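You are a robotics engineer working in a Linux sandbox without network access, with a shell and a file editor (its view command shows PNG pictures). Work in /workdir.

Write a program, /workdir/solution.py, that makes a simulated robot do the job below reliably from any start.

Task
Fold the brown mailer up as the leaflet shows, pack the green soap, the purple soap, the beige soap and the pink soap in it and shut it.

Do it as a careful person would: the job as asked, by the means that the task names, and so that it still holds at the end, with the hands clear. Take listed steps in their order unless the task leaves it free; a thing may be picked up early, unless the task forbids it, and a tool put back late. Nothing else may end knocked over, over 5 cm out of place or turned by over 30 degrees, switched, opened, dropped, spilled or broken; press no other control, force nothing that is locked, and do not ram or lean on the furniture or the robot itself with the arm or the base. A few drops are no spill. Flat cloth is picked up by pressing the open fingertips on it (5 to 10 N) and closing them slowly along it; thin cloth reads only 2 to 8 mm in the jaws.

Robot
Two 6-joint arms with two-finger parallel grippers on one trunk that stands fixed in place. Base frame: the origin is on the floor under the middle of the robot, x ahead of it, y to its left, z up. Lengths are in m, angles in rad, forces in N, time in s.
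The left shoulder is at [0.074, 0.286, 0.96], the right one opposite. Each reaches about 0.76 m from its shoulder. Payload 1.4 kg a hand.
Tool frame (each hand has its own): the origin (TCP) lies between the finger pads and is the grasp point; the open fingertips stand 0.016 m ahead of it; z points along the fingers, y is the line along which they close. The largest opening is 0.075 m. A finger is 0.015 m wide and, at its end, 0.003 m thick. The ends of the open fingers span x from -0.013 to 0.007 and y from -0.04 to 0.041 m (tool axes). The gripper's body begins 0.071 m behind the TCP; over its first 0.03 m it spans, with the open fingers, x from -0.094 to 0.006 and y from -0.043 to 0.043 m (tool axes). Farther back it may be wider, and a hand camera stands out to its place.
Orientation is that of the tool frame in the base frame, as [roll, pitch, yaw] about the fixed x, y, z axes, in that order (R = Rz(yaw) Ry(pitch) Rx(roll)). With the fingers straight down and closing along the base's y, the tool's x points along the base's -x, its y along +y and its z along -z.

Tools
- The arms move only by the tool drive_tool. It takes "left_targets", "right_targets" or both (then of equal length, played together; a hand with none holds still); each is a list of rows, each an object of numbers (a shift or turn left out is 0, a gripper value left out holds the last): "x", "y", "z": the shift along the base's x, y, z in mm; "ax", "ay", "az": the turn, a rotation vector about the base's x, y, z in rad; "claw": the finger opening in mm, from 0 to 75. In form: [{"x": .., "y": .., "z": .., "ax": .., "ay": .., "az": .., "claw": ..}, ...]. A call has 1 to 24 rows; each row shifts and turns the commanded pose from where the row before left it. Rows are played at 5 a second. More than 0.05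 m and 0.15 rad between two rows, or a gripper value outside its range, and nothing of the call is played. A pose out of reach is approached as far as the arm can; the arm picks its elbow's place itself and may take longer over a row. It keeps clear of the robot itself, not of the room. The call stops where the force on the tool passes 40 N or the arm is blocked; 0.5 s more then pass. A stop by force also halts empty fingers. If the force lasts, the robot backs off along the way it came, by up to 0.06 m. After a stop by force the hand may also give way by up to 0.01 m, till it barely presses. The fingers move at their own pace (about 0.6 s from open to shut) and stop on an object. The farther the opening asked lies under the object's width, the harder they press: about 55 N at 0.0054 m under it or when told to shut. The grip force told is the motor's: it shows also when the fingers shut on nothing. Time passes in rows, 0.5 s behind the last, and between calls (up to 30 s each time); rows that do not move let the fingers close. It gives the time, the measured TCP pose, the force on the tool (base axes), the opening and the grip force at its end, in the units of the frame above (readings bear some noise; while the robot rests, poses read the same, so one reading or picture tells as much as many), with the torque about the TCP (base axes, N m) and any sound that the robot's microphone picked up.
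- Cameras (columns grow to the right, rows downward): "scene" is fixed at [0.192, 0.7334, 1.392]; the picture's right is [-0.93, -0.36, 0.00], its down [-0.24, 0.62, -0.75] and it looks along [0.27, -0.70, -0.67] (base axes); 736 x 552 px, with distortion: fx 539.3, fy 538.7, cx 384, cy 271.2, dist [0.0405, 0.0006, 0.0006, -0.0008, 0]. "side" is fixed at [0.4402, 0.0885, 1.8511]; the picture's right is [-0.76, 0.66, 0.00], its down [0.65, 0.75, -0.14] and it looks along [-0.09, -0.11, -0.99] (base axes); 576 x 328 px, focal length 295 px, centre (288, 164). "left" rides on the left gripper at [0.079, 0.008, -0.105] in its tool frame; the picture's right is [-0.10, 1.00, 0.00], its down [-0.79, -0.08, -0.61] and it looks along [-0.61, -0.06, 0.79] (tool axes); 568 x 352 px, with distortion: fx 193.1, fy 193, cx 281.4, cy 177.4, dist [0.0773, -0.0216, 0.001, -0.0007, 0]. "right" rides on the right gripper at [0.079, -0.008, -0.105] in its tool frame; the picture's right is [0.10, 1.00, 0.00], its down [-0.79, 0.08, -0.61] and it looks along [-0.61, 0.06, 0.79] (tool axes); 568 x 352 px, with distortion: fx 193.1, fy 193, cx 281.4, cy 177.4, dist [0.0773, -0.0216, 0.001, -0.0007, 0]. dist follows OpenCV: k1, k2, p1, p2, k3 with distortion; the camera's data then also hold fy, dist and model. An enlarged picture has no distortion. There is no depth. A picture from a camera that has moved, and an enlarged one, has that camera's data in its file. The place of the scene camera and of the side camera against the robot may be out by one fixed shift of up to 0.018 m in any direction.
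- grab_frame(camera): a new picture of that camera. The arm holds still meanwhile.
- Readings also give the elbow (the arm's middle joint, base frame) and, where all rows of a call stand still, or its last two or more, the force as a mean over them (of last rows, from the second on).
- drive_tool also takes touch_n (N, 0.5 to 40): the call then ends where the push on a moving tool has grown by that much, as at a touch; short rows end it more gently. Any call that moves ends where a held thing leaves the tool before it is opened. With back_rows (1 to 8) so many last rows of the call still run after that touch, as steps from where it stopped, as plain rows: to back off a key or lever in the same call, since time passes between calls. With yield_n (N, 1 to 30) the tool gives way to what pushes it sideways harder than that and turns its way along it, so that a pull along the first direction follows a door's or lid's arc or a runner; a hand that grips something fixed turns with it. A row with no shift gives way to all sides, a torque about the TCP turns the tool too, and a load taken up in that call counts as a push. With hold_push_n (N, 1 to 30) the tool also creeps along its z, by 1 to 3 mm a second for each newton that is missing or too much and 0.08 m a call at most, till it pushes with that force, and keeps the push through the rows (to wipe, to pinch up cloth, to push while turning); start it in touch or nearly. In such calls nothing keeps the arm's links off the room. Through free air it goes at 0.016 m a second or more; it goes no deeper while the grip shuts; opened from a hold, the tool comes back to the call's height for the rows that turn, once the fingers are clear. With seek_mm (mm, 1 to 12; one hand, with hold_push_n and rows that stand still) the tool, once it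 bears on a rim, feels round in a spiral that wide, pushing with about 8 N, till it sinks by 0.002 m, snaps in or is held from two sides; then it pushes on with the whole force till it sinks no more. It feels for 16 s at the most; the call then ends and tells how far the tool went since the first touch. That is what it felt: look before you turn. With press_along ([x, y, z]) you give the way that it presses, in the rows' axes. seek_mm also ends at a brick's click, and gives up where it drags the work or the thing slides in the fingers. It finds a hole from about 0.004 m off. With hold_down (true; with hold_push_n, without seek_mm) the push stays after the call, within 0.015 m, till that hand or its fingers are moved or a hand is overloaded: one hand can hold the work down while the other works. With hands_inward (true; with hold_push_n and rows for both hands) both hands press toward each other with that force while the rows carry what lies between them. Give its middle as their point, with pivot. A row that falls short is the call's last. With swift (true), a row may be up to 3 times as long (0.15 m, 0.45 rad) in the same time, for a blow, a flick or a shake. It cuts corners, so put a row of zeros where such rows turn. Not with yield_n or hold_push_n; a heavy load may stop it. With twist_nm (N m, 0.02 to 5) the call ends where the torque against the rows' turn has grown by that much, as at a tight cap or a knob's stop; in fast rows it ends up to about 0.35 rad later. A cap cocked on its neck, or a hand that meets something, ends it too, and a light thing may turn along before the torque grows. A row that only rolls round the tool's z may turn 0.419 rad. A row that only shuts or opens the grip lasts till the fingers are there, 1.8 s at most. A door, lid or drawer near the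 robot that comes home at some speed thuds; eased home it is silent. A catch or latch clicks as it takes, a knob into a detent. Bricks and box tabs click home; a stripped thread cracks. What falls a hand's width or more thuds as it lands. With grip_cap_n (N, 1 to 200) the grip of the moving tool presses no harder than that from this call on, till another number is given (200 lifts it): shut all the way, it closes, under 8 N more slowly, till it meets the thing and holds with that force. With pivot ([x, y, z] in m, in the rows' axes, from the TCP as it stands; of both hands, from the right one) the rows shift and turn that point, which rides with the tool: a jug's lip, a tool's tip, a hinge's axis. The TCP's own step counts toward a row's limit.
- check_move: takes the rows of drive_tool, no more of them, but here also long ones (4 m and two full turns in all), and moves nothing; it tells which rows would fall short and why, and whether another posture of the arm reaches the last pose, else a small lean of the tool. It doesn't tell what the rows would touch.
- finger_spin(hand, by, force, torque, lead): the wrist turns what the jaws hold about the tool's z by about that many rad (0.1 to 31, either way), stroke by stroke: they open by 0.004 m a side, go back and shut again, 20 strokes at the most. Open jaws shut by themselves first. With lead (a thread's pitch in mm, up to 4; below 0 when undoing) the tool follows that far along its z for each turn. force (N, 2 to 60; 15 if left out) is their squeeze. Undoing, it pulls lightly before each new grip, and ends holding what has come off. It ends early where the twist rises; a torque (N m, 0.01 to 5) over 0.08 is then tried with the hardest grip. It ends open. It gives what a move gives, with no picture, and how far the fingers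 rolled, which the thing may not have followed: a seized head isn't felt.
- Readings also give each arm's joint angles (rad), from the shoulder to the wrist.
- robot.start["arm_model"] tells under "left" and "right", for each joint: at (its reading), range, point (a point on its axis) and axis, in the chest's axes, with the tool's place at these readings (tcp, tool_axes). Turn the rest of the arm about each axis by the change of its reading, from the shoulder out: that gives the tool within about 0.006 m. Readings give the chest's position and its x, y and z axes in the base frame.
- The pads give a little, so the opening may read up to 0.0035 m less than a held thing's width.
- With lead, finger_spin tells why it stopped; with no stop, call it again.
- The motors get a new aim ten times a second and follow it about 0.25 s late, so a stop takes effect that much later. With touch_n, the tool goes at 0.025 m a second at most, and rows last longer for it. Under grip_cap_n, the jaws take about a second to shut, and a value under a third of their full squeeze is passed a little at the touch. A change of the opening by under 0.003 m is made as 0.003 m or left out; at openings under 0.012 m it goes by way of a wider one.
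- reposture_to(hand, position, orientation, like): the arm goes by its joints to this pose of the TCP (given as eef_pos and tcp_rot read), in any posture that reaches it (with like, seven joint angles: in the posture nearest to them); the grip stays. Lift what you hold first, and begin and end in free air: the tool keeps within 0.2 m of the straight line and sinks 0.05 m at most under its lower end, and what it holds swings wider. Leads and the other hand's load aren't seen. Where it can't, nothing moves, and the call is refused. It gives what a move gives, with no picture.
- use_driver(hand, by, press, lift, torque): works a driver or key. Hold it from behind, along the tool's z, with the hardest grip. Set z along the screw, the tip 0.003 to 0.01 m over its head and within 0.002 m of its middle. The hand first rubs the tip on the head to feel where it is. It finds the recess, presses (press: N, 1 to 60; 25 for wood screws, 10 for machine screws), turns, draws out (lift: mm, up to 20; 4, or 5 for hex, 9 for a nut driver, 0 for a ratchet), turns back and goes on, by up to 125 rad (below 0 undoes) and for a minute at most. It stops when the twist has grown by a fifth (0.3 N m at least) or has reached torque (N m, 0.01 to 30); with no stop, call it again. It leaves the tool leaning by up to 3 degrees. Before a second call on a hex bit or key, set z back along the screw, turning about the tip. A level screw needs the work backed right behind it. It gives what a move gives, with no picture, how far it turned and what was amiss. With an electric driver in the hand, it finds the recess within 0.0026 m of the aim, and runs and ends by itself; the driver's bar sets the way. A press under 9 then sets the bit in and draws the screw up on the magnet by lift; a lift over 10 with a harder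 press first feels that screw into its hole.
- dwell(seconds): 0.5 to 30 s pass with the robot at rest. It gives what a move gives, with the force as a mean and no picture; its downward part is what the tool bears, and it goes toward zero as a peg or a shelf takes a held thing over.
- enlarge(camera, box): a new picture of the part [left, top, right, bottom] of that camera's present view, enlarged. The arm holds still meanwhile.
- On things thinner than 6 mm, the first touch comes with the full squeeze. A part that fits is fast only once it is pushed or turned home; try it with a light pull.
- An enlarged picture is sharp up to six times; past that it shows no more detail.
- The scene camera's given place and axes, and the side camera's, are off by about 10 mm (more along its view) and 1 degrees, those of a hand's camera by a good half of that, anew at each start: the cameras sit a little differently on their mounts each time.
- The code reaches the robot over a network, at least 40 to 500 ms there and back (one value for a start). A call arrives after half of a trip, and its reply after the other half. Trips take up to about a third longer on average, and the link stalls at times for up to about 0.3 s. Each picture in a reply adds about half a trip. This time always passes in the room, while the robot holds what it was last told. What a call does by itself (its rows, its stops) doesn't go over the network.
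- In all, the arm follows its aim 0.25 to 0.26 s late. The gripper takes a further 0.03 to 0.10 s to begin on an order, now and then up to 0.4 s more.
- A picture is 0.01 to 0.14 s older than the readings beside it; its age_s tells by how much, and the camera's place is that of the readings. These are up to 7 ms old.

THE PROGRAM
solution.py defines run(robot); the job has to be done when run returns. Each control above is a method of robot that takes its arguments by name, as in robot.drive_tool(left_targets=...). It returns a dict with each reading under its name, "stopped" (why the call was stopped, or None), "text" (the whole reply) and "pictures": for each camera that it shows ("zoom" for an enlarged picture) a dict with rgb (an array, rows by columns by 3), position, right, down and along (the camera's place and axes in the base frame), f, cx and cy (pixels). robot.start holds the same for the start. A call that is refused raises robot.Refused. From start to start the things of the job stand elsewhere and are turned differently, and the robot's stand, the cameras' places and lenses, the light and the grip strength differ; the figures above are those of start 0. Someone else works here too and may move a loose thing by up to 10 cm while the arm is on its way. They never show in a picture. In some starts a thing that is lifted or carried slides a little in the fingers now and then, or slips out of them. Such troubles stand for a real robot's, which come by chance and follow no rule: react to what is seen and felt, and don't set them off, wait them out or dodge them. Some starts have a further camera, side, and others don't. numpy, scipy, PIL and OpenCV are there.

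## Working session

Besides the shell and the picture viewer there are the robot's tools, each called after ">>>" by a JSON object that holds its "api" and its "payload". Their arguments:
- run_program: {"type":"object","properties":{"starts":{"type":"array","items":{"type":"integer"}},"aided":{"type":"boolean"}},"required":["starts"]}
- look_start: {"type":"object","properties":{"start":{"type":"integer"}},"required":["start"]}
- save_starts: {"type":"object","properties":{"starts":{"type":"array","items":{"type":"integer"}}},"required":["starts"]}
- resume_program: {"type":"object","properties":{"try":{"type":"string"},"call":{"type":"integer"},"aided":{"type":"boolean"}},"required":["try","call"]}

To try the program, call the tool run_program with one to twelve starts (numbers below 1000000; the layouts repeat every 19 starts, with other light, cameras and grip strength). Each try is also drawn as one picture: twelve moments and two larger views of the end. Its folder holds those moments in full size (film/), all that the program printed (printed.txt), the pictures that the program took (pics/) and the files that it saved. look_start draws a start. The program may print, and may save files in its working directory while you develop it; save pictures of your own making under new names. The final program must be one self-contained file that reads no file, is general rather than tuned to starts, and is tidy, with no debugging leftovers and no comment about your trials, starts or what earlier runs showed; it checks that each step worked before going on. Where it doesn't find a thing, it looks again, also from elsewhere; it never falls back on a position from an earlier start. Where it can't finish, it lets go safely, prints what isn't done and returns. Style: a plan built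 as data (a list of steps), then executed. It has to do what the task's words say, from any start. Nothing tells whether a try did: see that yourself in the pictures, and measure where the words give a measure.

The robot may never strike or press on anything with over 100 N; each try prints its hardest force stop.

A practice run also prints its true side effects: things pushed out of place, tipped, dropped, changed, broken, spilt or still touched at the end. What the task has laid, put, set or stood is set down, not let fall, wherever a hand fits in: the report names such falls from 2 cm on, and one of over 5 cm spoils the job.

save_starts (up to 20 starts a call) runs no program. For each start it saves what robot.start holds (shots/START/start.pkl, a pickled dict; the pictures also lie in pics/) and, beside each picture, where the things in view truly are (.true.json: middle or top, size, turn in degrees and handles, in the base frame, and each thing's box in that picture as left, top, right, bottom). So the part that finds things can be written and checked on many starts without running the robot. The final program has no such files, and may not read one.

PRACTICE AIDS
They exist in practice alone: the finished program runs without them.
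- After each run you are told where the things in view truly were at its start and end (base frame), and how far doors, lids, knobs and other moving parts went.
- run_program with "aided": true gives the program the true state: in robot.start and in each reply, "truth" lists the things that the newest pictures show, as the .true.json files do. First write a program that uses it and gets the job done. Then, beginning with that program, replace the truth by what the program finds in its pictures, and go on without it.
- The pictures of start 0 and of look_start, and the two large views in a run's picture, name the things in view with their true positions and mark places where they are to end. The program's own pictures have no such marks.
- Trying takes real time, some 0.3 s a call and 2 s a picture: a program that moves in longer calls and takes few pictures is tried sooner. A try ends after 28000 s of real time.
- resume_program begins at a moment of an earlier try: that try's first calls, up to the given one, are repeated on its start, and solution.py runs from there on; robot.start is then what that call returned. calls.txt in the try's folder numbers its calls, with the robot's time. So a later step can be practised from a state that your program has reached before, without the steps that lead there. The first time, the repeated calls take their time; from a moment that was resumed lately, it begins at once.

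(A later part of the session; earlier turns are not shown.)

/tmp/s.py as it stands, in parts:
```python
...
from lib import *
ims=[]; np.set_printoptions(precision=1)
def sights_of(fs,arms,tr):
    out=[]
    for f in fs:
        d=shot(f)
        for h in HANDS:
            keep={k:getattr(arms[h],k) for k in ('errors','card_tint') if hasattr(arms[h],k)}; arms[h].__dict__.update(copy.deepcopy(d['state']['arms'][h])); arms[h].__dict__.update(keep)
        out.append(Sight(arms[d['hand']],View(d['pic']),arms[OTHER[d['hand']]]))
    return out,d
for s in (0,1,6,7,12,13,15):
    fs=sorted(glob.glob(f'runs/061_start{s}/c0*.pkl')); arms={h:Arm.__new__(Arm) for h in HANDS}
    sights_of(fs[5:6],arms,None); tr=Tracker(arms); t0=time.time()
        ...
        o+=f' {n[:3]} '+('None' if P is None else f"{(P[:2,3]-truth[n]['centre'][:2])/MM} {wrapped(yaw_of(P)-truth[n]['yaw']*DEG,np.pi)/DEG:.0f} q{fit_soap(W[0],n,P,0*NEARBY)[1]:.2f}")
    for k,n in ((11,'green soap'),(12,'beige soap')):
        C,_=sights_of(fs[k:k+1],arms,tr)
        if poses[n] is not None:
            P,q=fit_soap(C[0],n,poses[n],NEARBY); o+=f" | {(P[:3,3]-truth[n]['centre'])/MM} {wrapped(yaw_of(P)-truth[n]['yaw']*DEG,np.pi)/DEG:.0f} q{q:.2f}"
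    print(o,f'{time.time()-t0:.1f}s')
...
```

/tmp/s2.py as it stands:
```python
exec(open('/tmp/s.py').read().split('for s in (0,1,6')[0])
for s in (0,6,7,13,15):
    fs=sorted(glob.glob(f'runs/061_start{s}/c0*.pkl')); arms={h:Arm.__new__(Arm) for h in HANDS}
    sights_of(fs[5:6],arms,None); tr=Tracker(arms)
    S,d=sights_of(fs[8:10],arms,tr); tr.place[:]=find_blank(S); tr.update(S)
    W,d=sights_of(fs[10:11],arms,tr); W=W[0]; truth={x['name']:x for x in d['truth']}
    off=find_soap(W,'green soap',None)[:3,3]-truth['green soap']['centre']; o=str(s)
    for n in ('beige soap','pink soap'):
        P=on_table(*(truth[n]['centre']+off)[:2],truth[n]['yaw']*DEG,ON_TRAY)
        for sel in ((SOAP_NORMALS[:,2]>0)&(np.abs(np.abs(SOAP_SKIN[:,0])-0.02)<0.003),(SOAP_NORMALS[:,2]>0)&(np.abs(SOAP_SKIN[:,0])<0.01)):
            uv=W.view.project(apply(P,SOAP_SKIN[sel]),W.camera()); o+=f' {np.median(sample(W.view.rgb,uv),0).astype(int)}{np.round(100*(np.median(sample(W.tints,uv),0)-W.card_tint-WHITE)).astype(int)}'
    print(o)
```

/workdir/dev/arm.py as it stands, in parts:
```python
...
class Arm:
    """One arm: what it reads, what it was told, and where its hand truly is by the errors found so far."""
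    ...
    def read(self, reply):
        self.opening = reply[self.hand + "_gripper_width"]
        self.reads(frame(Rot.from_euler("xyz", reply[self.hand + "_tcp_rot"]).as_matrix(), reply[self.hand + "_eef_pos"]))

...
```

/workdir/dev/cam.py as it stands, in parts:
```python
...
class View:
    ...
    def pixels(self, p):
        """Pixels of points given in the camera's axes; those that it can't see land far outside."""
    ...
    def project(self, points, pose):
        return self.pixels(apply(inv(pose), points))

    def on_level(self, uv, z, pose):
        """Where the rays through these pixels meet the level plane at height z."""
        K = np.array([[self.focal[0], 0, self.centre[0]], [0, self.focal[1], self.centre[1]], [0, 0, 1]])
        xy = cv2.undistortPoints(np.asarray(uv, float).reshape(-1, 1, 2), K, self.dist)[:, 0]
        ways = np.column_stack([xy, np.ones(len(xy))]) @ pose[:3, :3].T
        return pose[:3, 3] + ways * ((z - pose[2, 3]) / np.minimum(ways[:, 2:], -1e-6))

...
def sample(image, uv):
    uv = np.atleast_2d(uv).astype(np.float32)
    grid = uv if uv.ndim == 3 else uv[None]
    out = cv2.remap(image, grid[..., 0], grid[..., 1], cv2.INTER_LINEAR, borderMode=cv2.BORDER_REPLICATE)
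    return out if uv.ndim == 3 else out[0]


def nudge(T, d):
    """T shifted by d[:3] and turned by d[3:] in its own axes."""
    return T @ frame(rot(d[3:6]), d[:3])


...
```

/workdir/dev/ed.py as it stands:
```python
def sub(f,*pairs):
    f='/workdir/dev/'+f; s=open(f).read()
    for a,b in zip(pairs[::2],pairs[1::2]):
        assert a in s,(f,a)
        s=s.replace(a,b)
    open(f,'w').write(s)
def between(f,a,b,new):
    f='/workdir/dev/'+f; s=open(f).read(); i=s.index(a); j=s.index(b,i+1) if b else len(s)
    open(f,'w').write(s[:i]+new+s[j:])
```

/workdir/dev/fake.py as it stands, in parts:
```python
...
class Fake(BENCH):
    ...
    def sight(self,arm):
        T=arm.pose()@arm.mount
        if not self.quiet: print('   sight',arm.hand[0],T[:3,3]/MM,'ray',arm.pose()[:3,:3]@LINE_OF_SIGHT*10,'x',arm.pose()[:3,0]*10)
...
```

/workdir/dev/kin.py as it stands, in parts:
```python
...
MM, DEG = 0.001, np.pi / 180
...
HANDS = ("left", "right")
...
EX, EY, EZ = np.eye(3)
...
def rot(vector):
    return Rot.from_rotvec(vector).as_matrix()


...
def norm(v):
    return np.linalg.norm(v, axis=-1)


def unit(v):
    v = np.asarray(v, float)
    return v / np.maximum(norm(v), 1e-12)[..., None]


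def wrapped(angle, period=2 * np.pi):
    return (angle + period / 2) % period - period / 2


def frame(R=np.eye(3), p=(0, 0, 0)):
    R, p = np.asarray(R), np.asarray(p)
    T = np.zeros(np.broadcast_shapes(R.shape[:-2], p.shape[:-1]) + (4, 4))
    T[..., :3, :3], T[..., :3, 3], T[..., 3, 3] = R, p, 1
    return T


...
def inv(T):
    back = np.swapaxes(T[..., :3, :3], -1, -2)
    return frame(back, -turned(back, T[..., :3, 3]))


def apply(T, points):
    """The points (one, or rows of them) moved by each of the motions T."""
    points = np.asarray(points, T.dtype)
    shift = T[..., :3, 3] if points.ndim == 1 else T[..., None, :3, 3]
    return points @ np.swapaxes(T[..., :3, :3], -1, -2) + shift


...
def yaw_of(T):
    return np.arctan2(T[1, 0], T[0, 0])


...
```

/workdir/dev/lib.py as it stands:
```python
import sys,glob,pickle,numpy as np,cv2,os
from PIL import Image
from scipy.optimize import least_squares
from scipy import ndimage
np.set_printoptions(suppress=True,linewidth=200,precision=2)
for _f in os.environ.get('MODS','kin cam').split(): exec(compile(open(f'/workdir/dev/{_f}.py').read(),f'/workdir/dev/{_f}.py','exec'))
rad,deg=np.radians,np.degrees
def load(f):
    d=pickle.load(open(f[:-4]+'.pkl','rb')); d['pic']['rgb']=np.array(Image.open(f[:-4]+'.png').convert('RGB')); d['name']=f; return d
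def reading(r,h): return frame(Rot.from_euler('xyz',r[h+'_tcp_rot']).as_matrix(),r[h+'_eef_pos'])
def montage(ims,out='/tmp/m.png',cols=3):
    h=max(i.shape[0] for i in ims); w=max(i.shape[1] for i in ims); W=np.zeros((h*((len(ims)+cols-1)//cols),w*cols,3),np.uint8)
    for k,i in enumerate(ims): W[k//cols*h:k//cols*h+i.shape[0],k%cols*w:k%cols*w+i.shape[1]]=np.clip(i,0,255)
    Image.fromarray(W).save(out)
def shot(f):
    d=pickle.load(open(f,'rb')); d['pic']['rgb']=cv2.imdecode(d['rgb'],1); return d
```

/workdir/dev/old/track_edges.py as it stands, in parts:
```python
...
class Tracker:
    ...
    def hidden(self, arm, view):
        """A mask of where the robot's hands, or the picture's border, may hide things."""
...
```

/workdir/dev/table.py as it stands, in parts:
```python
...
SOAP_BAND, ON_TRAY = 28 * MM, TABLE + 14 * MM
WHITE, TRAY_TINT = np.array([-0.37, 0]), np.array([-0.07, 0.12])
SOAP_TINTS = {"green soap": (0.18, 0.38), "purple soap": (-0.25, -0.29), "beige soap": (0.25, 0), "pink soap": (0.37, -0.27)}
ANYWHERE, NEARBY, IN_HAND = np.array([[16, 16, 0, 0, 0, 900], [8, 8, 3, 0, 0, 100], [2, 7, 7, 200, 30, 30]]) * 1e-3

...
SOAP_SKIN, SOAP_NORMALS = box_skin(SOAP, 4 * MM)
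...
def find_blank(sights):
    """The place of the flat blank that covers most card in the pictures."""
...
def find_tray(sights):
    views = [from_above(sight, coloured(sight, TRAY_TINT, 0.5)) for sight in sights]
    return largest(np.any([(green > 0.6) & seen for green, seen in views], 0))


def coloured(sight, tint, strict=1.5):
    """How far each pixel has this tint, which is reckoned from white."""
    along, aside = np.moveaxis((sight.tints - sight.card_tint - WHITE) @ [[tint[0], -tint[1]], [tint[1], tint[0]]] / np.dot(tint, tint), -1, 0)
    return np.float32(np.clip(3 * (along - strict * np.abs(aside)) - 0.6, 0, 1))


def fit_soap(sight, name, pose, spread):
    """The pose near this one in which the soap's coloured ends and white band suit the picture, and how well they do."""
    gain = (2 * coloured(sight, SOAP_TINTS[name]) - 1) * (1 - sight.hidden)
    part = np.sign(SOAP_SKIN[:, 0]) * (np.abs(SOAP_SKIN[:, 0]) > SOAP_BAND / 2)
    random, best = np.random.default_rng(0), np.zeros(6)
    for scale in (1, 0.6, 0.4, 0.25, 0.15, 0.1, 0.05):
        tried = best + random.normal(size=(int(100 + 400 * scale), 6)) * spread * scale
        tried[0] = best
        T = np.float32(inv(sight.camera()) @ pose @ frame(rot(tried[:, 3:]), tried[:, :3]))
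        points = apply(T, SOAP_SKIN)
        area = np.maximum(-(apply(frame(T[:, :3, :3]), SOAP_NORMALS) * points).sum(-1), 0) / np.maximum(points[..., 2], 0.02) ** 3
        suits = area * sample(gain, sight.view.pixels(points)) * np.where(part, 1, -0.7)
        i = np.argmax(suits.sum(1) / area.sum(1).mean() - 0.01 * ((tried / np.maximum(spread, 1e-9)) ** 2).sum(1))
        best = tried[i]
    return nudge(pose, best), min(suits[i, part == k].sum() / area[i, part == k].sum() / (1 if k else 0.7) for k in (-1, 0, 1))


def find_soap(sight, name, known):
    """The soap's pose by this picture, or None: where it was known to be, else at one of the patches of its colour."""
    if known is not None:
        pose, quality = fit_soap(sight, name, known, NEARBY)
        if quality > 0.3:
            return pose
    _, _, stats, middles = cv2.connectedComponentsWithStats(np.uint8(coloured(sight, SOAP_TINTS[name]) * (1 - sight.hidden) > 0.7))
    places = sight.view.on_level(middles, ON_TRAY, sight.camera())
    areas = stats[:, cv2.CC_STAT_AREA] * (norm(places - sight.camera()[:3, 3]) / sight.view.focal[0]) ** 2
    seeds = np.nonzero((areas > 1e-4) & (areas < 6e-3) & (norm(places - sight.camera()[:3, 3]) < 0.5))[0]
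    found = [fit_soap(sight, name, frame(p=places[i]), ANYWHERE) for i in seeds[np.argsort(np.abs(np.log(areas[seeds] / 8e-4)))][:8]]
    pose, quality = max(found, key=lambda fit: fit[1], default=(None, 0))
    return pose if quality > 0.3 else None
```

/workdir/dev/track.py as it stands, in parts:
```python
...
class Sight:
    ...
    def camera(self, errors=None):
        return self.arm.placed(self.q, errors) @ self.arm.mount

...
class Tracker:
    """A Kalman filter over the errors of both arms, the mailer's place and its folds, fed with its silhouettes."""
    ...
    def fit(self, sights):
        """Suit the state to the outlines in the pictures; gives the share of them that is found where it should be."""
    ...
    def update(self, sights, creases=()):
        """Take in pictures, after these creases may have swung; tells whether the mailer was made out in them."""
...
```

View /tmp/m.png

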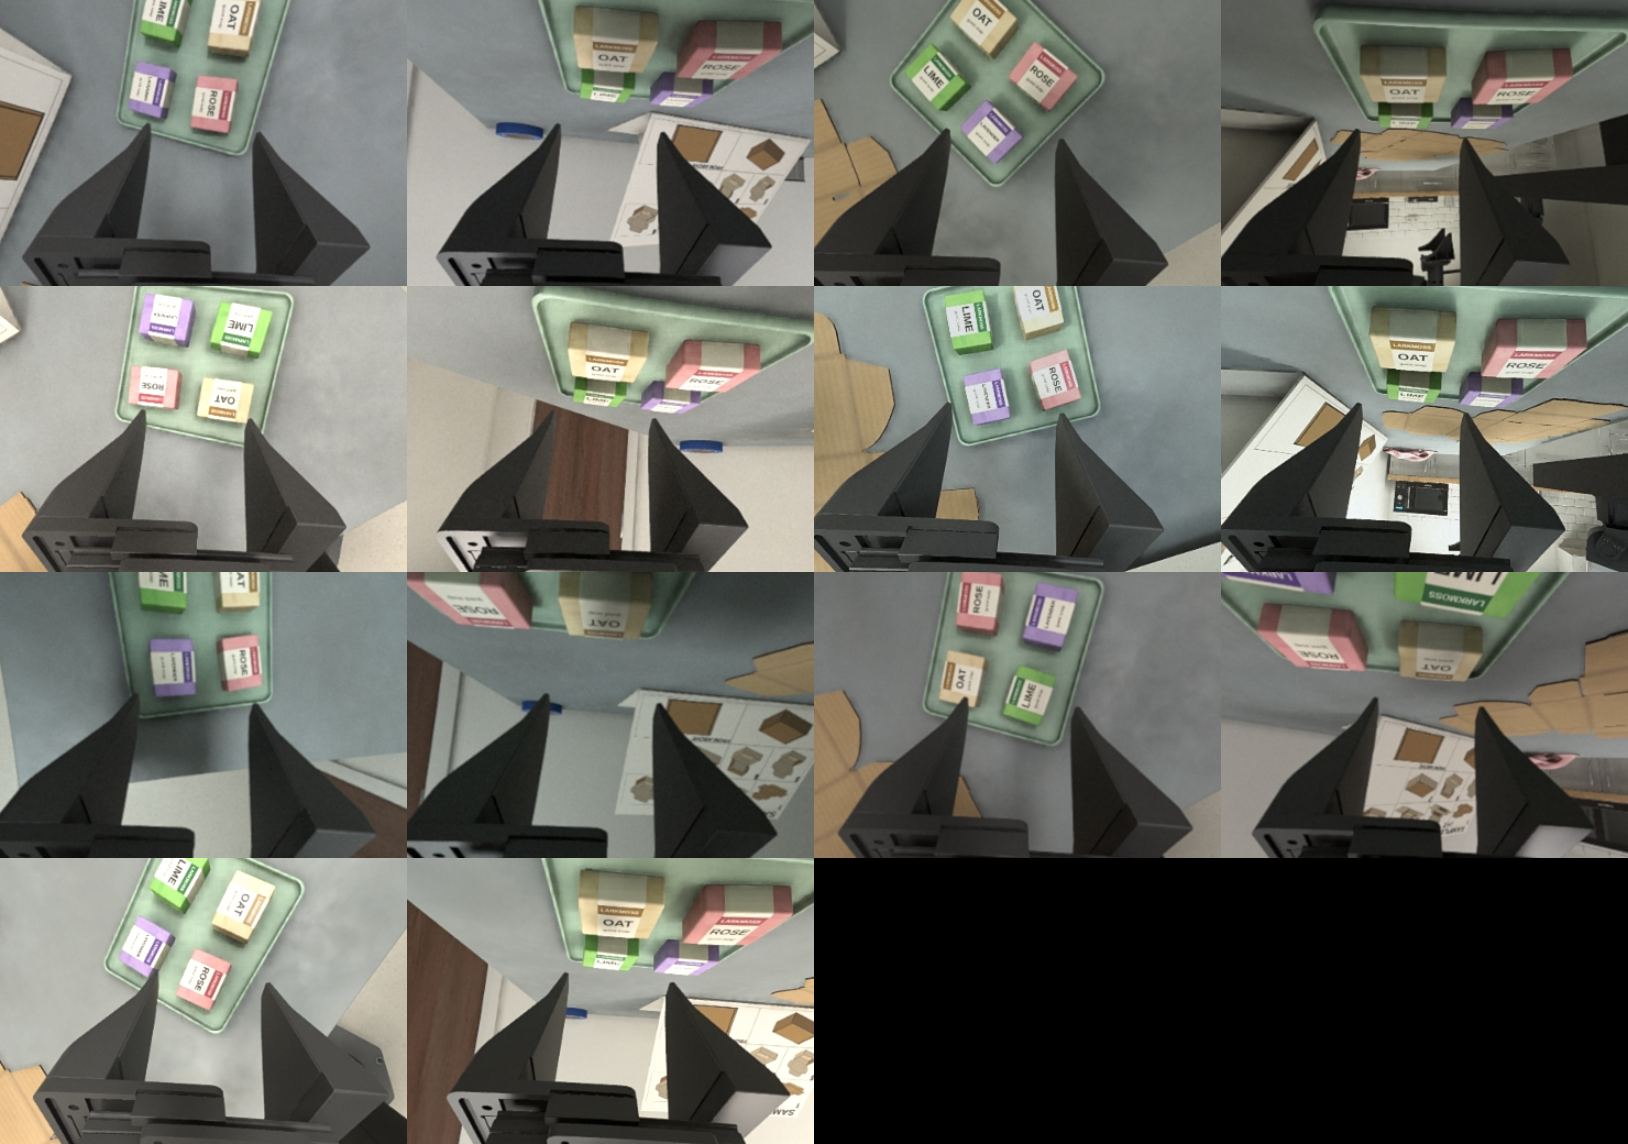

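```bash
cd /workdir; for p in 0.5 0.33; do echo "== $p"; sed -e "s/^ims=\[\]; np.set/SOAP_TINTS['beige soap']=(0.25*$p,0); SOAP_TINTS['pink soap']=(0.37*$p,-0.27*$p); ims=[]; np.set/" /tmp/s.py > /tmp/s2.py; python3 /tmp/s2.py | grep gre | cut -c55-; done
```

```text
== 0.5
i [18.5  3.9] 2 q0.56 pin [17.5  4.9] 1 q0.32 | [18.7  2.7  1.4] 2 q0.94 | [19.6  2.8 -1.8] 2 q0.43 1.1s
i [-4.7 -2.6] 1 q0.50 pin [-6.2 -2.2] 1 q0.50 | [-4.  -0.8 -0.2] 1 q0.90 | [-4.6 -0.9 -0.4] 1 q0.63 0.8s
i None pin [-2.9 -8.9] 2 q0.36 | [-2.3 -6.8  2.1] 0 q0.94 1.1s
i None pin [12.5  1.8] 1 q0.62 | [15.9 -2.   1.5] 2 q0.92 1.0s
ei [16.5  5.6] 0 q0.50 pin [17.1  2.6] -0 q0.53 | [12.  -0.1 -0.3] 1 q0.90 | [13.   0.5 -2.1] 3 q0.51 0.9s
ei None pin [-9.3  2.2] 1 q0.43 | [-6.7 -3.3 -0.4] -0 q0.87 0.8s
None pin [4.7 0.9] 1 q0.61 | [ 3.1 -0.6  0.5] 0 q0.92 0.8s
== 0.33
i [18.1  4.6] 2 q0.54 pin None | [18.7  2.7  1.4] 2 q0.94 | [18.1  2.8 -0.6] 2 q0.03 1.0s
i [-4.9 -2.6] -0 q0.45 pin None | [-4.  -0.8 -0.2] 1 q0.90 | [-4.1 -4.  -2.9] 1 q0.60 0.9s
i None pin [-2.  -9.4] -0 q0.58 | [-2.3 -6.8  2.1] 0 q0.94 1.0s
i None pin [12.9  1.7] 2 q0.61 | [15.9 -2.   1.5] 2 q0.92 1.0s
ei [15.9  5.3] 0 q0.49 pin [17.9  2.7] -0 q0.32 | [12.  -0.1 -0.3] 1 q0.90 | [12.2  0.8 -1.6] 1 q0.25 1.1s
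ei None pin None | [-6.7 -3.3 -0.4] -0 q0.87 0.8s
None pin [4.9 1.2] 1 q0.60 | [ 3.1 -0.6  0.5] 0 q0.92 0.9s
```

```bash
cd /workdir; cat > /tmp/s3.py <<'E'
src=open('/tmp/s.py').read()
exec(src[:src.index('for s in (0,1')])
for s in (0,6,7,13,15):
    fs=sorted(glob.glob(f'runs/061_start{s}/c0*.pkl')); arms={h:Arm.__new__(Arm) for h in HANDS}
    sights_of(fs[5:6],arms,None); tr=Tracker(arms)
    S,d=sights_of(fs[8:10],arms,tr); tr.place[:]=find_blank(S); ok=tr.update(S)
    W,d=sights_of(fs[10:11],arms,tr); w=W[0]
    t=w.tints-w.card_tint-WHITE
    print(s,w.card_tint*100)
    for im in (w.view.rgb, np.dstack([128+400*t[...,0]]*3), np.dstack([128+600*t[...,1]]*3), 255*np.dstack([coloured(w,np.array((0.25,0))*k) for k in (1,0.5,0.3)])):
        ims.append(cv2.resize(np.float32(im[10:190,180:390]),None,fx=1.6,fy=1.6))
montage(ims,cols=4)
E
python3 /tmp/s3.py
```

```text
0 [42.4  5. ]
6 [46.4  5.1]
7 [38.6  7.1]
13 [45.7  5.1]
15 [45.8  6. ]
```

View /tmp/m.png

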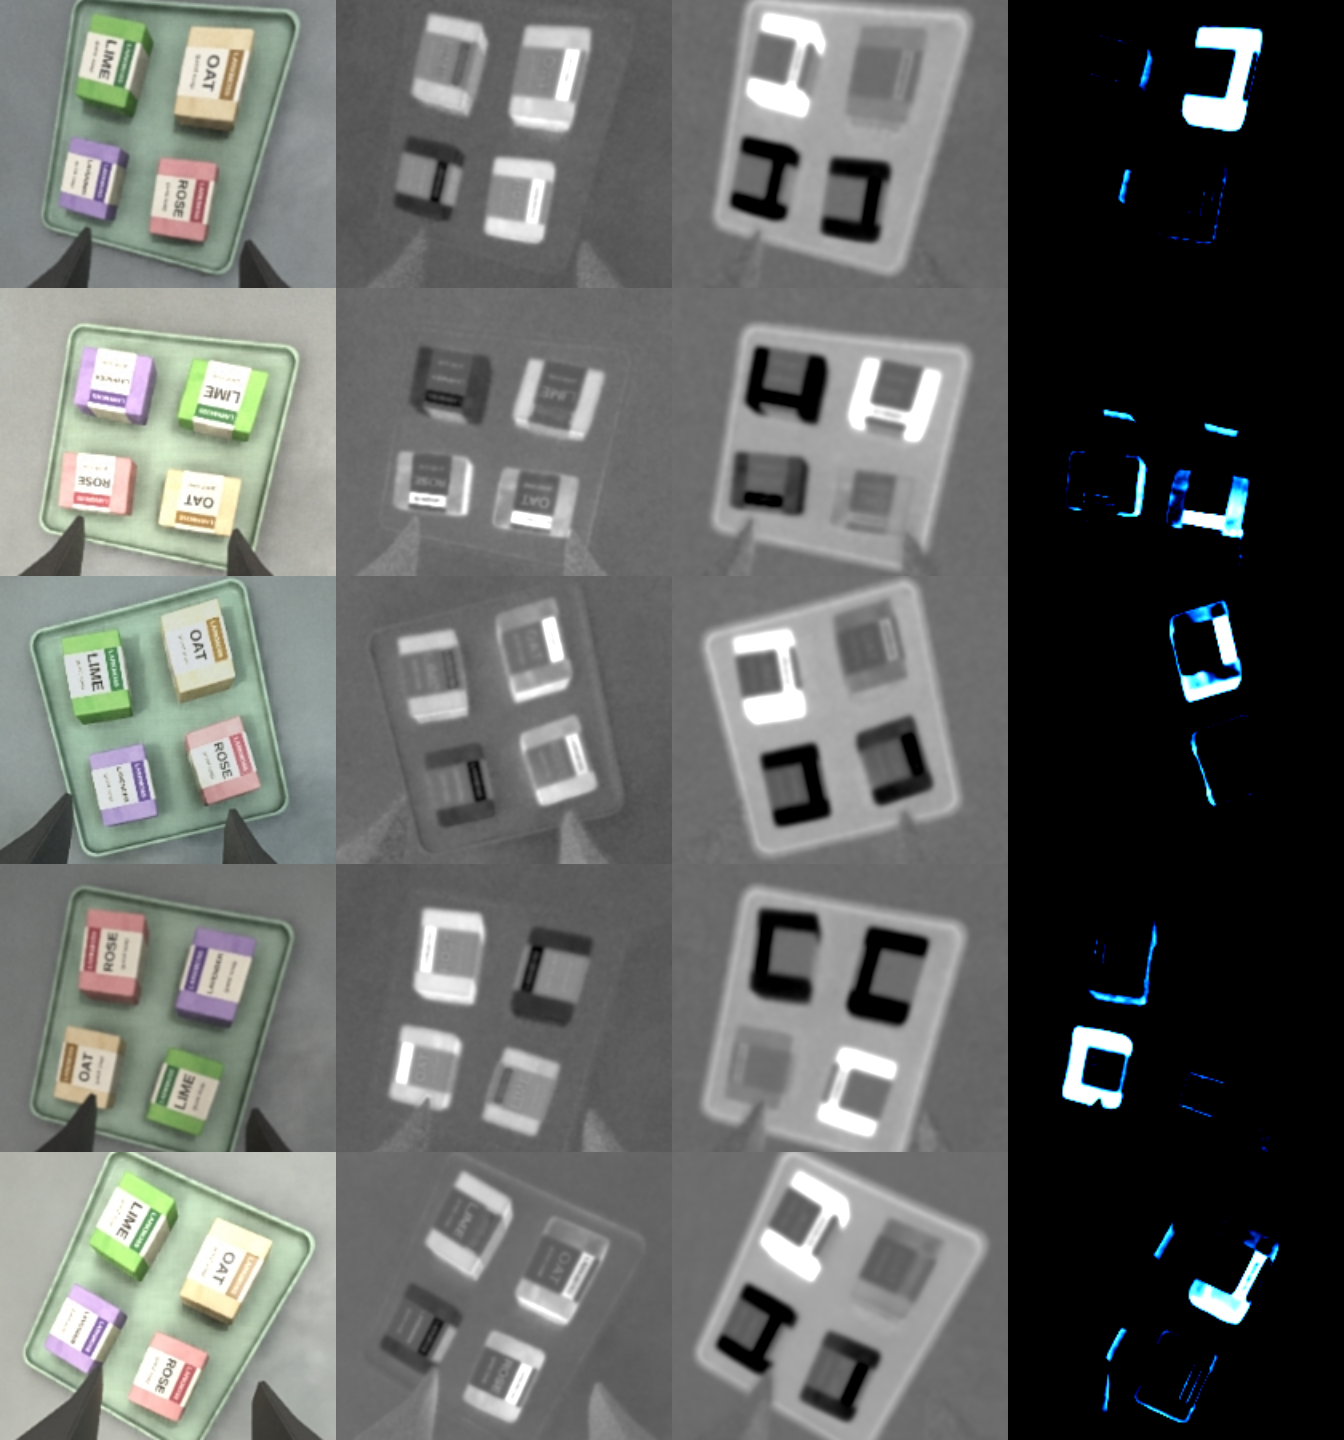

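```bash
cd /workdir; cat > /tmp/p.py <<'E'
exec(open('dev/ed.py').read())
between('table.py','def coloured(','def fit_soap','''def coloured(sight, tint, least=0.37):
    """How far each pixel has at least this share of the tint, which is reckoned from white."""
    way = unit(tint)
    along, aside = np.moveaxis((sight.tints - sight.card_tint - WHITE) @ [[way[0], -way[1]], [way[1], way[0]]], -1, 0)
    return np.float32(np.clip((along - 1.5 * np.maximum(np.abs(aside) - 0.05, 0)) / (least * norm(tint)) - 0.5, 0, 1))


''')
between('table.py','def fit_soap(',None,'''def fit_soap(sight, name, pose, spread):
    """The pose near this one in which the soap's coloured ends and white band suit the picture, and how well they do."""
    fits, part = [], np.sign(SOAP_SKIN[:, 0]) * (np.abs(SOAP_SKIN[:, 0]) > SOAP_BAND / 2)
    for least in PALENESS:
        gain = (2 * coloured(sight, SOAP_TINTS[name], least) - 1) * (1 - sight.hidden)
        random, best = np.random.default_rng(0), np.zeros(6)
        for scale in (1, 0.6, 0.4, 0.25, 0.15, 0.1, 0.05):
            tried = best + random.normal(size=(int(100 + 400 * scale), 6)) * spread * scale
            tried[0] = best
            T = np.float32(inv(sight.camera()) @ pose @ frame(rot(tried[:, 3:]), tried[:, :3]))
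            points = apply(T, SOAP_SKIN)
            area = np.maximum(-(apply(frame(T[:, :3, :3]), SOAP_NORMALS) * points).sum(-1), 0) / np.maximum(points[..., 2], 0.02) ** 3
            suits = area * sample(gain, sight.view.pixels(points)) * np.where(part, 1, -0.7)
            i = np.argmax(suits.sum(1) / area.sum(1).mean() - 0.01 * ((tried / np.maximum(spread, 1e-9)) ** 2).sum(1))
            best = tried[i]
        fits.append((nudge(pose, best), min(suits[i, part == k].sum() / area[i, part == k].sum() / (1 if k else 0.7) for k in (-1, 0, 1))))
    return max(fits, key=lambda fit: fit[1])


def find_soap(sight, name, known):
    """The soap's pose by this picture, or None: where it was known to be, else at one of the patches of its colour."""
    if known is not None:
        pose, quality = fit_soap(sight, name, known, NEARBY)
        if quality > 0.3:
            return pose
    patches = coloured(sight, SOAP_TINTS[name], np.mean(PALENESS)) * (1 - sight.hidden) > 0.7
    _, _, stats, middles = cv2.connectedComponentsWithStats(np.uint8(patches))
    places = sight.view.on_level(middles, ON_TRAY, sight.camera())
    areas = stats[:, cv2.CC_STAT_AREA] * (norm(places - sight.camera()[:3, 3]) / sight.view.focal[0]) ** 2
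    seeds = np.nonzero((areas > 1e-4) & (areas < 6e-3) & (norm(places - sight.camera()[:3, 3]) < 0.5))[0]
    found = [fit_soap(sight, name, frame(p=places[i]), ANYWHERE) for i in seeds[np.argsort(np.abs(np.log(areas[seeds] / 1e-3)))][:6]]
    pose, quality = max(found, key=lambda fit: fit[1], default=(None, 0))
    return pose if quality > 0.3 else None
''')
sub('table.py','ANYWHERE, NEARBY','PALENESS = (0.45, 0.18)\nANYWHERE, NEARBY',"coloured(sight, TRAY_TINT, 0.5)","coloured(sight, TRAY_TINT)")
E
python3 /tmp/p.py; python3 /tmp/s.py | grep gre
```

```text
    gre [19.   6.3] 1 q0.93 pur [16.2  5.9] 1 q0.61 bei [18.3  4.7] 1 q0.57 pin [16.7  4.6] 2 q0.57 | [17.8  2.7  2. ] 2 q0.94 | [17.   2.4  0.6] 2 q0.49 1.8s
    gre [-5.7 -1.4] -0 q0.91 pur [-6.9 -1.4] 0 q0.58 bei [-5.1 -2.6] 1 q0.56 pin [-6.6 -1.9] -0 q0.59 | [-4.2 -2.   0.3] 1 q0.93 | [-4.3 -1.8 -2.1] 1 q0.68 1.7s
    gre [ -2.2 -10.4] 0 q0.94 pur [-2.9 -9.3] 2 q0.53 bei [-2.8 -8.3] -2 q0.56 pin [-3.3 -9. ] 0 q0.61 | [-2.6 -6.5  2.1] 0 q0.94 | [-2.9 -7.1  0.6] 0 q0.49 2.1s
    gre [11.1  2.5] 1 q0.96 pur [10.9  0.8] 2 q0.50 bei None pin [13.   1.6] 2 q0.52 | [15.8 -1.9  1. ] 2 q0.94 1.7s
    gre [15.5  3.3] 0 q0.98 pur [14.7  2.3] 1 q0.63 bei [16.8  5.5] 0 q0.62 pin [16.9  2.9] 0 q0.66 | [10.6 -0.2  1. ] 0 q0.86 | [12.   0.5 -0.8] 2 q0.72 1.6s
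    gre [-8.5  1.6] 0 q0.93 pur [-9.   2.4] 1 q0.60 bei None pin [-10.1   2.5] 0 q0.61 | [-7.  -3.3 -0.2] 0 q0.91 1.6s
    gre [5.3 2.5] 2 q0.90 pur [4.2 1.8] 1 q0.46 bei None pin [4.9 1.1] 1 q0.59 | [ 2.8 -0.7  0.6] 0 q0.92 1.7s
```

```bash
cd /workdir; cat > /tmp/s3.py <<'E'
src=open('/tmp/s.py').read()
exec(src[:src.index('for s in (0,1')])
np.set_printoptions(precision=2)
for s in (0,1,6,7,12,13,15):
    fs=sorted(glob.glob(f'runs/061_start{s}/c0*.pkl')); arms={h:Arm.__new__(Arm) for h in HANDS}
    sights_of(fs[5:6],arms,None); tr=Tracker(arms)
    S,d=sights_of(fs[8:10],arms,tr); tr.place[:]=find_blank(S); ok=tr.update(S)
    W,d=sights_of(fs[10:11],arms,tr); w=W[0]; truth={x['name']:x for x in d['truth']}
    G=find_soap(w,'green soap',None); off=G[:3,3]-truth['green soap']['centre']; t=truth['beige soap']
    P=frame(rot(EZ*t['yaw']*DEG),t['centre']+off); T=w.tints-w.card_tint-WHITE
    o=''
    for x in (-20,0,20):
        pts=np.array([[x+a,y,10] for a in (-3,0,3) for y in range(-14,15,4)])*MM; uv=w.view.project(apply(P,pts),w.camera()); o+=f' {np.median(sample(T,uv),0)} {np.median(sample(w.view.rgb,uv),0).astype(int)}'
    Q,q=fit_soap(w,'beige soap',P,NEARBY)
    print(s,o,f'q{q:.2f}',(Q[:3,3]-P[:3,3])/MM,wrapped(yaw_of(Q)-yaw_of(P))/DEG)
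E
python3 /tmp/s3.py
```

```text
0  [0.2  0.01] [233 216 179] [ 0.02 -0.03] [203 191 179] [0.22 0.01] [223 205 167] q0.59 [-0.76 -2.16  1.79] 2.415980890127065
1  [0.21 0.01] [203 188 148] [ 0.02 -0.03] [189 183 165] [0.22 0.01] [204 189 147] q0.55 [ 2.32 -1.28 -1.06] 0.3066105405817155
6  [0.16 0.05] [254 247 196] [-0.03 -0.03] [248 246 235] [0.07 0.03] [254 254 216] q0.58 [-0.65  3.11  3.03] -0.900607116388407
7  [ 0.06 -0.02] [216 220 202] [-0.02 -0.05] [205 210 206] [ 0.06 -0.01] [217 221 201] q0.22 [ 1.41 -0.11 -0.68] 0.7537088094717098
12  [0.21 0.01] [223 216 175] [ 0.03 -0.03] [196 196 179] [0.22 0.01] [222 214 172] q0.61 [ 1.64  3.16 -0.97] 0.7171937110953382
13  [0.21 0.  ] [205 184 148] [ 0.04 -0.03] [198 190 173] [0.22 0.01] [201 181 146] q0.21 [-1.26  0.08  0.74] 0.34583539484611664
15  [ 0.01 -0.01] [254 255 231] [-0.07 -0.05] [254 254 249] [0.15 0.03] [255 247 198] q-0.62 [-2.46 -0.25  1.44] 1.1263509138898964
```

```bash
cd /workdir; cat > /tmp/p.py <<'E'
exec(open('dev/ed.py').read())
sub('table.py','np.clip((along - 1.5 * np.maximum(np.abs(aside) - 0.05, 0)) / (least * norm(tint)) - 0.5, 0, 1)','np.clip(((along - 1.5 * np.maximum(np.abs(aside) - 0.05, 0)) / norm(tint) - least) / 0.2 + 0.5, 0, 1)',
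'PALENESS = (0.45, 0.18)','PALENESS = (0.45, 0.12, -0.1)',
'''        fits.append((nudge(pose, best), min(suits[i, part == k].sum() / area[i, part == k].sum() / (1 if k else 0.7) for k in (-1, 0, 1))))
    return max(fits, key=lambda fit: fit[1])
''','''        one, band, other = np.bincount(part + 1, suits[i]) / np.maximum(np.bincount(part + 1, area[i]), 1e-9)
        if min(one, other) > 0.3 and band > 0:
            return nudge(pose, best), one + band + other + least
    return None, 0
''',
'fits, part = [], np.sign(SOAP_SKIN[:, 0]) * (np.abs(SOAP_SKIN[:, 0]) > SOAP_BAND / 2)','part = np.digitize(SOAP_SKIN[:, 0], [-SOAP_BAND / 2, SOAP_BAND / 2]) - 1',
'''    if known is not None:
        pose, quality = fit_soap(sight, name, known, NEARBY)
        if quality > 0.3:
            return pose
''','''    if known is not None and (pose := fit_soap(sight, name, known, NEARBY)[0]) is not None:
        return pose
''','np.mean(PALENESS)','0.3','''    pose, quality = max(found, key=lambda fit: fit[1], default=(None, 0))
    return pose if quality > 0.3 else None
''','''    return max(found, key=lambda fit: fit[1], default=(None, 0))[0]
''')
E
python3 /tmp/p.py; python3 /tmp/s.py | grep gre
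```

```text
    gre [19.3  6.2] 2 q2.87 pur [16.6  5.8] 2 q2.40 bei [18.3  3.8] 1 q2.72 pin [16.6  4.6] 1 q2.66 | [17.   2.4  2.9] 2 q3.07 | [16.2  1.7  1.3] 2 q2.89 0.9s
    gre [-5.6 -1.3] 0 q2.89 pur [-6.3 -1.4] -1 q2.66 bei [-4.9 -2.5] 1 q2.61 pin [-6.4 -1.7] 0 q2.62 | [-3.8 -0.6 -0.7] 0 q3.03 | [-4.5 -1.9 -2.2] 1 q2.90 0.9sTraceback (most recent call last):
  File "/tmp/s.py", line 33, in <module>
    P,q=fit_soap(C[0],n,poses[n],NEARBY); o+=f" | {(P[:3,3]-truth[n]['centre'])/MM} {wrapped(yaw_of(P)-truth[n]['yaw']*DEG,np.pi)/DEG:.0f} q{q:.2f}"
                                                    ~^^^^^^
TypeError: 'NoneType' object is not subscriptable
```

```bash
cd /workdir; sed -i 's/P,q=fit_soap(C\[0\],n,poses\[n\],NEARBY); o+=/P,q=fit_soap(C[0],n,poses[n],NEARBY); o+=" | None" if P is None else /' /tmp/s.py; python3 /tmp/s.py | grep gre
```

```text
    gre [19.3  6.2] 2 q2.87 pur [16.6  5.8] 2 q2.40 bei [18.3  3.8] 1 q2.72 pin [16.6  4.6] 1 q2.66 | [17.   2.4  2.9] 2 q3.07 | [16.2  1.7  1.3] 2 q2.89 0.9s
    gre [-5.6 -1.3] 0 q2.89 pur [-6.3 -1.4] -1 q2.66 bei [-4.9 -2.5] 1 q2.61 pin [-6.4 -1.7] 0 q2.62 | [-3.8 -0.6 -0.7] 0 q3.03 | [-4.5 -1.9 -2.2] 1 q2.90 0.9s
    gre [ -2.8 -10.1] -0 q3.05 pur [-3.  -9.3] 0 q2.33 bei [56.  42.1] 3 q2.12 pin [-2.3 -9.5] -1 q2.38 | [-2.6 -6.3  2.1] 0 q3.05 | None 2.2s
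    gre [10.9  2.5] 2 q2.89 pur [10.6  0.8] 2 q2.50 bei [12.5  3.3] 0 q1.83 pin [12.8  1.4] 1 q1.98 | [15.7 -2.4  1.7] 2 q3.08 | [15.8 -0.5  0.6] 2 q2.85 1.8s
    gre [14.9  3. ] 0 q2.96 pur [14.7  2. ] 1 q2.79 bei [16.9  5.6] 0 q2.60 pin [16.9  2.7] 0 q2.51 | [11.2 -0.   0.4] 1 q2.96 | [11.8  0.7 -1.2] 2 q2.90 1.0s
    gre [-8.7  1.6] -0 q3.10 pur [-8.4  2.4] 1 q2.54 bei [ 15.9 -29. ] 1 q2.13 pin [-10.4   2.2] 1 q2.31 | [-7.1 -3.5  0.1] -0 q3.00 | [ 13.5 -36.8   2.3] -4 q1.98 1.6s
    gre [4.3 2.1] 1 q2.91 pur [4.4 1.6] 0 q2.17 bei [4.3 1.9] -0 q2.04 pin [4.7 1.5] 0 q2.41 | [ 2.6 -0.7  0.8] 1 q3.04 | [ 2.5 -0.4  0.6] 1 q2.74 1.9s
```

```bash
cd /workdir; cat > /tmp/p.py <<'E'
exec(open('dev/ed.py').read())
sub('table.py','''        gain = (2 * coloured(sight, SOAP_TINTS[name], least) - 1) * (1 - sight.hidden)
''','''        ends = coloured(sight, SOAP_TINTS[name], least)
        gains = np.dstack([2 * ends - 1, 0.7 - 1.4 * np.maximum(ends, coloured(sight, TRAY_TINT, 0.6))]) * (1 - sight.hidden[..., None])
''','suits = area * sample(gain, sight.view.pixels(points)) * np.where(part, 1, -0.7)','suits = area * np.where(part, *np.moveaxis(sample(gains, sight.view.pixels(points)), -1, 0))',
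'band > 0:','band > -0.1:')
E
python3 /tmp/p.py; python3 /tmp/s.py | grep gre
```

```text
    gre [18.9  6. ] 2 q2.63 pur [16.9  5.9] 2 q2.41 bei [18.3  4. ] 2 q2.75 pin [16.4  4.4] 2 q2.65 | [16.9  2.5  3.5] 0 q2.87 | [16.3  1.7  1. ] 2 q2.88 1.1s
    gre [-5.7 -1.5] 0 q2.62 pur [-6.3 -1.4] -1 q2.66 bei [-4.9 -2.5] 1 q2.61 pin [-6.4 -1.7] 0 q2.62 | [-3.8 -0.7 -0.2] -0 q2.91 | [-4.5 -1.9 -2.2] 1 q2.90 1.0s
    gre [-3.5 -9.5] -0 q2.80 pur [-3.  -9.3] 0 q2.33 bei [56.  42.1] 3 q2.12 pin [-2.3 -9.5] -1 q2.38 | [-2.7 -6.4  3.1] -0 q2.90 | [56.4 43.7  0.5] 1 q1.56 2.3s
    gre [10.9  2.5] 2 q2.61 pur [10.6  0.8] 1 q2.51 bei [12.5  3.3] 0 q1.83 pin [12.8  1.4] 1 q1.98 | [16.1 -1.1 -0.5] 1 q2.88 | [15.8 -0.5  0.6] 2 q2.85 1.9s
    gre [15.1  3.2] -1 q2.72 pur [14.5  2. ] 1 q2.80 bei [16.9  5.6] 0 q2.60 pin [16.9  2.7] 0 q2.51 | [11.2 -0.2  0.7] 0 q2.85 | [11.8  0.7 -1.2] 2 q2.90 1.1s
    gre [-8.7  1.9] 1 q2.84 pur [-8.3  2.4] 1 q2.53 bei [ 15.8 -29. ] 0 q1.79 pin [-10.4   2.2] 1 q2.31 | [-7.1 -3.2  0.4] 1 q2.88 | None 1.7s
    gre [3.9 2. ] 0 q2.67 pur [4.4 1.6] 0 q2.17 bei [ 5.5 79.9] 4 q2.09 pin [4.7 1.5] 0 q2.41 | [ 3.1 -0.4  1. ] -0 q2.90 | None 2.2s
```

```bash
cd /workdir; cat > /tmp/p.py <<'E'
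exec(open('dev/ed.py').read())
sub('table.py','''        ends = coloured(sight, SOAP_TINTS[name], least)
        gains = np.dstack([2 * ends - 1, 0.7 - 1.4 * np.maximum(ends, coloured(sight, TRAY_TINT, 0.6))]) * (1 - sight.hidden[..., None])
''','''        gain = (2 * coloured(sight, SOAP_TINTS[name], least) - 1) * (1 - sight.hidden)
''','suits = area * np.where(part, *np.moveaxis(sample(gains, sight.view.pixels(points)), -1, 0))','suits = area * sample(gain, sight.view.pixels(points)) * np.where(part, 1, -0.7)',
'PALENESS = (0.45, 0.12, -0.1)','PALENESS = (0.45, 0.2)',
'np.clip(((along - 1.5 * np.maximum(np.abs(aside) - 0.05, 0)) / norm(tint) - least) / 0.2 + 0.5, 0, 1)','np.clip(0.5 + np.minimum((along / norm(tint) - least) / 0.2, (0.05 + 0.35 * along - np.abs(aside)) / 0.04), 0, 1)')
E
python3 /tmp/p.py; python3 /tmp/s.py | grep gre
```

```text
    gre [18.7  6. ] 1 q2.98 pur [16.7  5.9] 2 q2.43 bei [18.2  3.9] 1 q2.73 pin [16.6  4.6] 1 q2.66 | [17.9  2.8  1.8] 2 q3.12 | [16.6  2.1  0.7] 2 q2.93 1.1s
    gre [-5.7 -1. ] 0 q2.92 pur [-6.5 -1.5] -1 q2.66 bei [-4.8 -2.2] -0 q2.63 pin [-6.4 -1.7] 0 q2.62 | [-3.9 -1.4 -0.1] 0 q2.99 | [-4.  -2.7 -1.7] 1 q2.89 0.9s
    gre [ -2.9 -10. ] 1 q3.02 pur [-3.  -9.3] 0 q2.33 bei [  0.1 -11.4] -5 q1.71 pin [-3.1 -8.8] -0 q2.10 | [-2.8 -6.6  3.1] -1 q3.00 | [-3.2 -6.6  0.8] 0 q2.88 2.0s
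    gre [10.7  2.2] 2 q2.91 pur [10.6  0.7] 2 q2.51 bei None pin [12.7  1.7] 2 q2.10 | [15.6 -3.2  2.7] 0 q3.04 1.5s
    gre [15.   3.3] 1 q3.04 pur [14.5  1.9] 1 q2.81 bei [16.9  5.5] 0 q2.64 pin [16.8  2.7] 0 q2.52 | [10.  -0.1  0.8] 1 q2.95 | [11.4  0.7 -1.1] 2 q2.93 0.9s
    gre [-8.5  1.4] 1 q3.08 pur [-8.6  2.4] 1 q2.56 bei None pin [-10.4   2.2] 1 q2.31 | [-7.2 -3.4 -0.1] 0 q3.03 1.2s
    gre [4.7 2. ] 1 q2.91 pur [4.4 1.6] 0 q2.17 bei None pin [4.7 1.5] 0 q2.50 | [ 2.7 -0.6  1. ] 1 q3.05 1.5s
```

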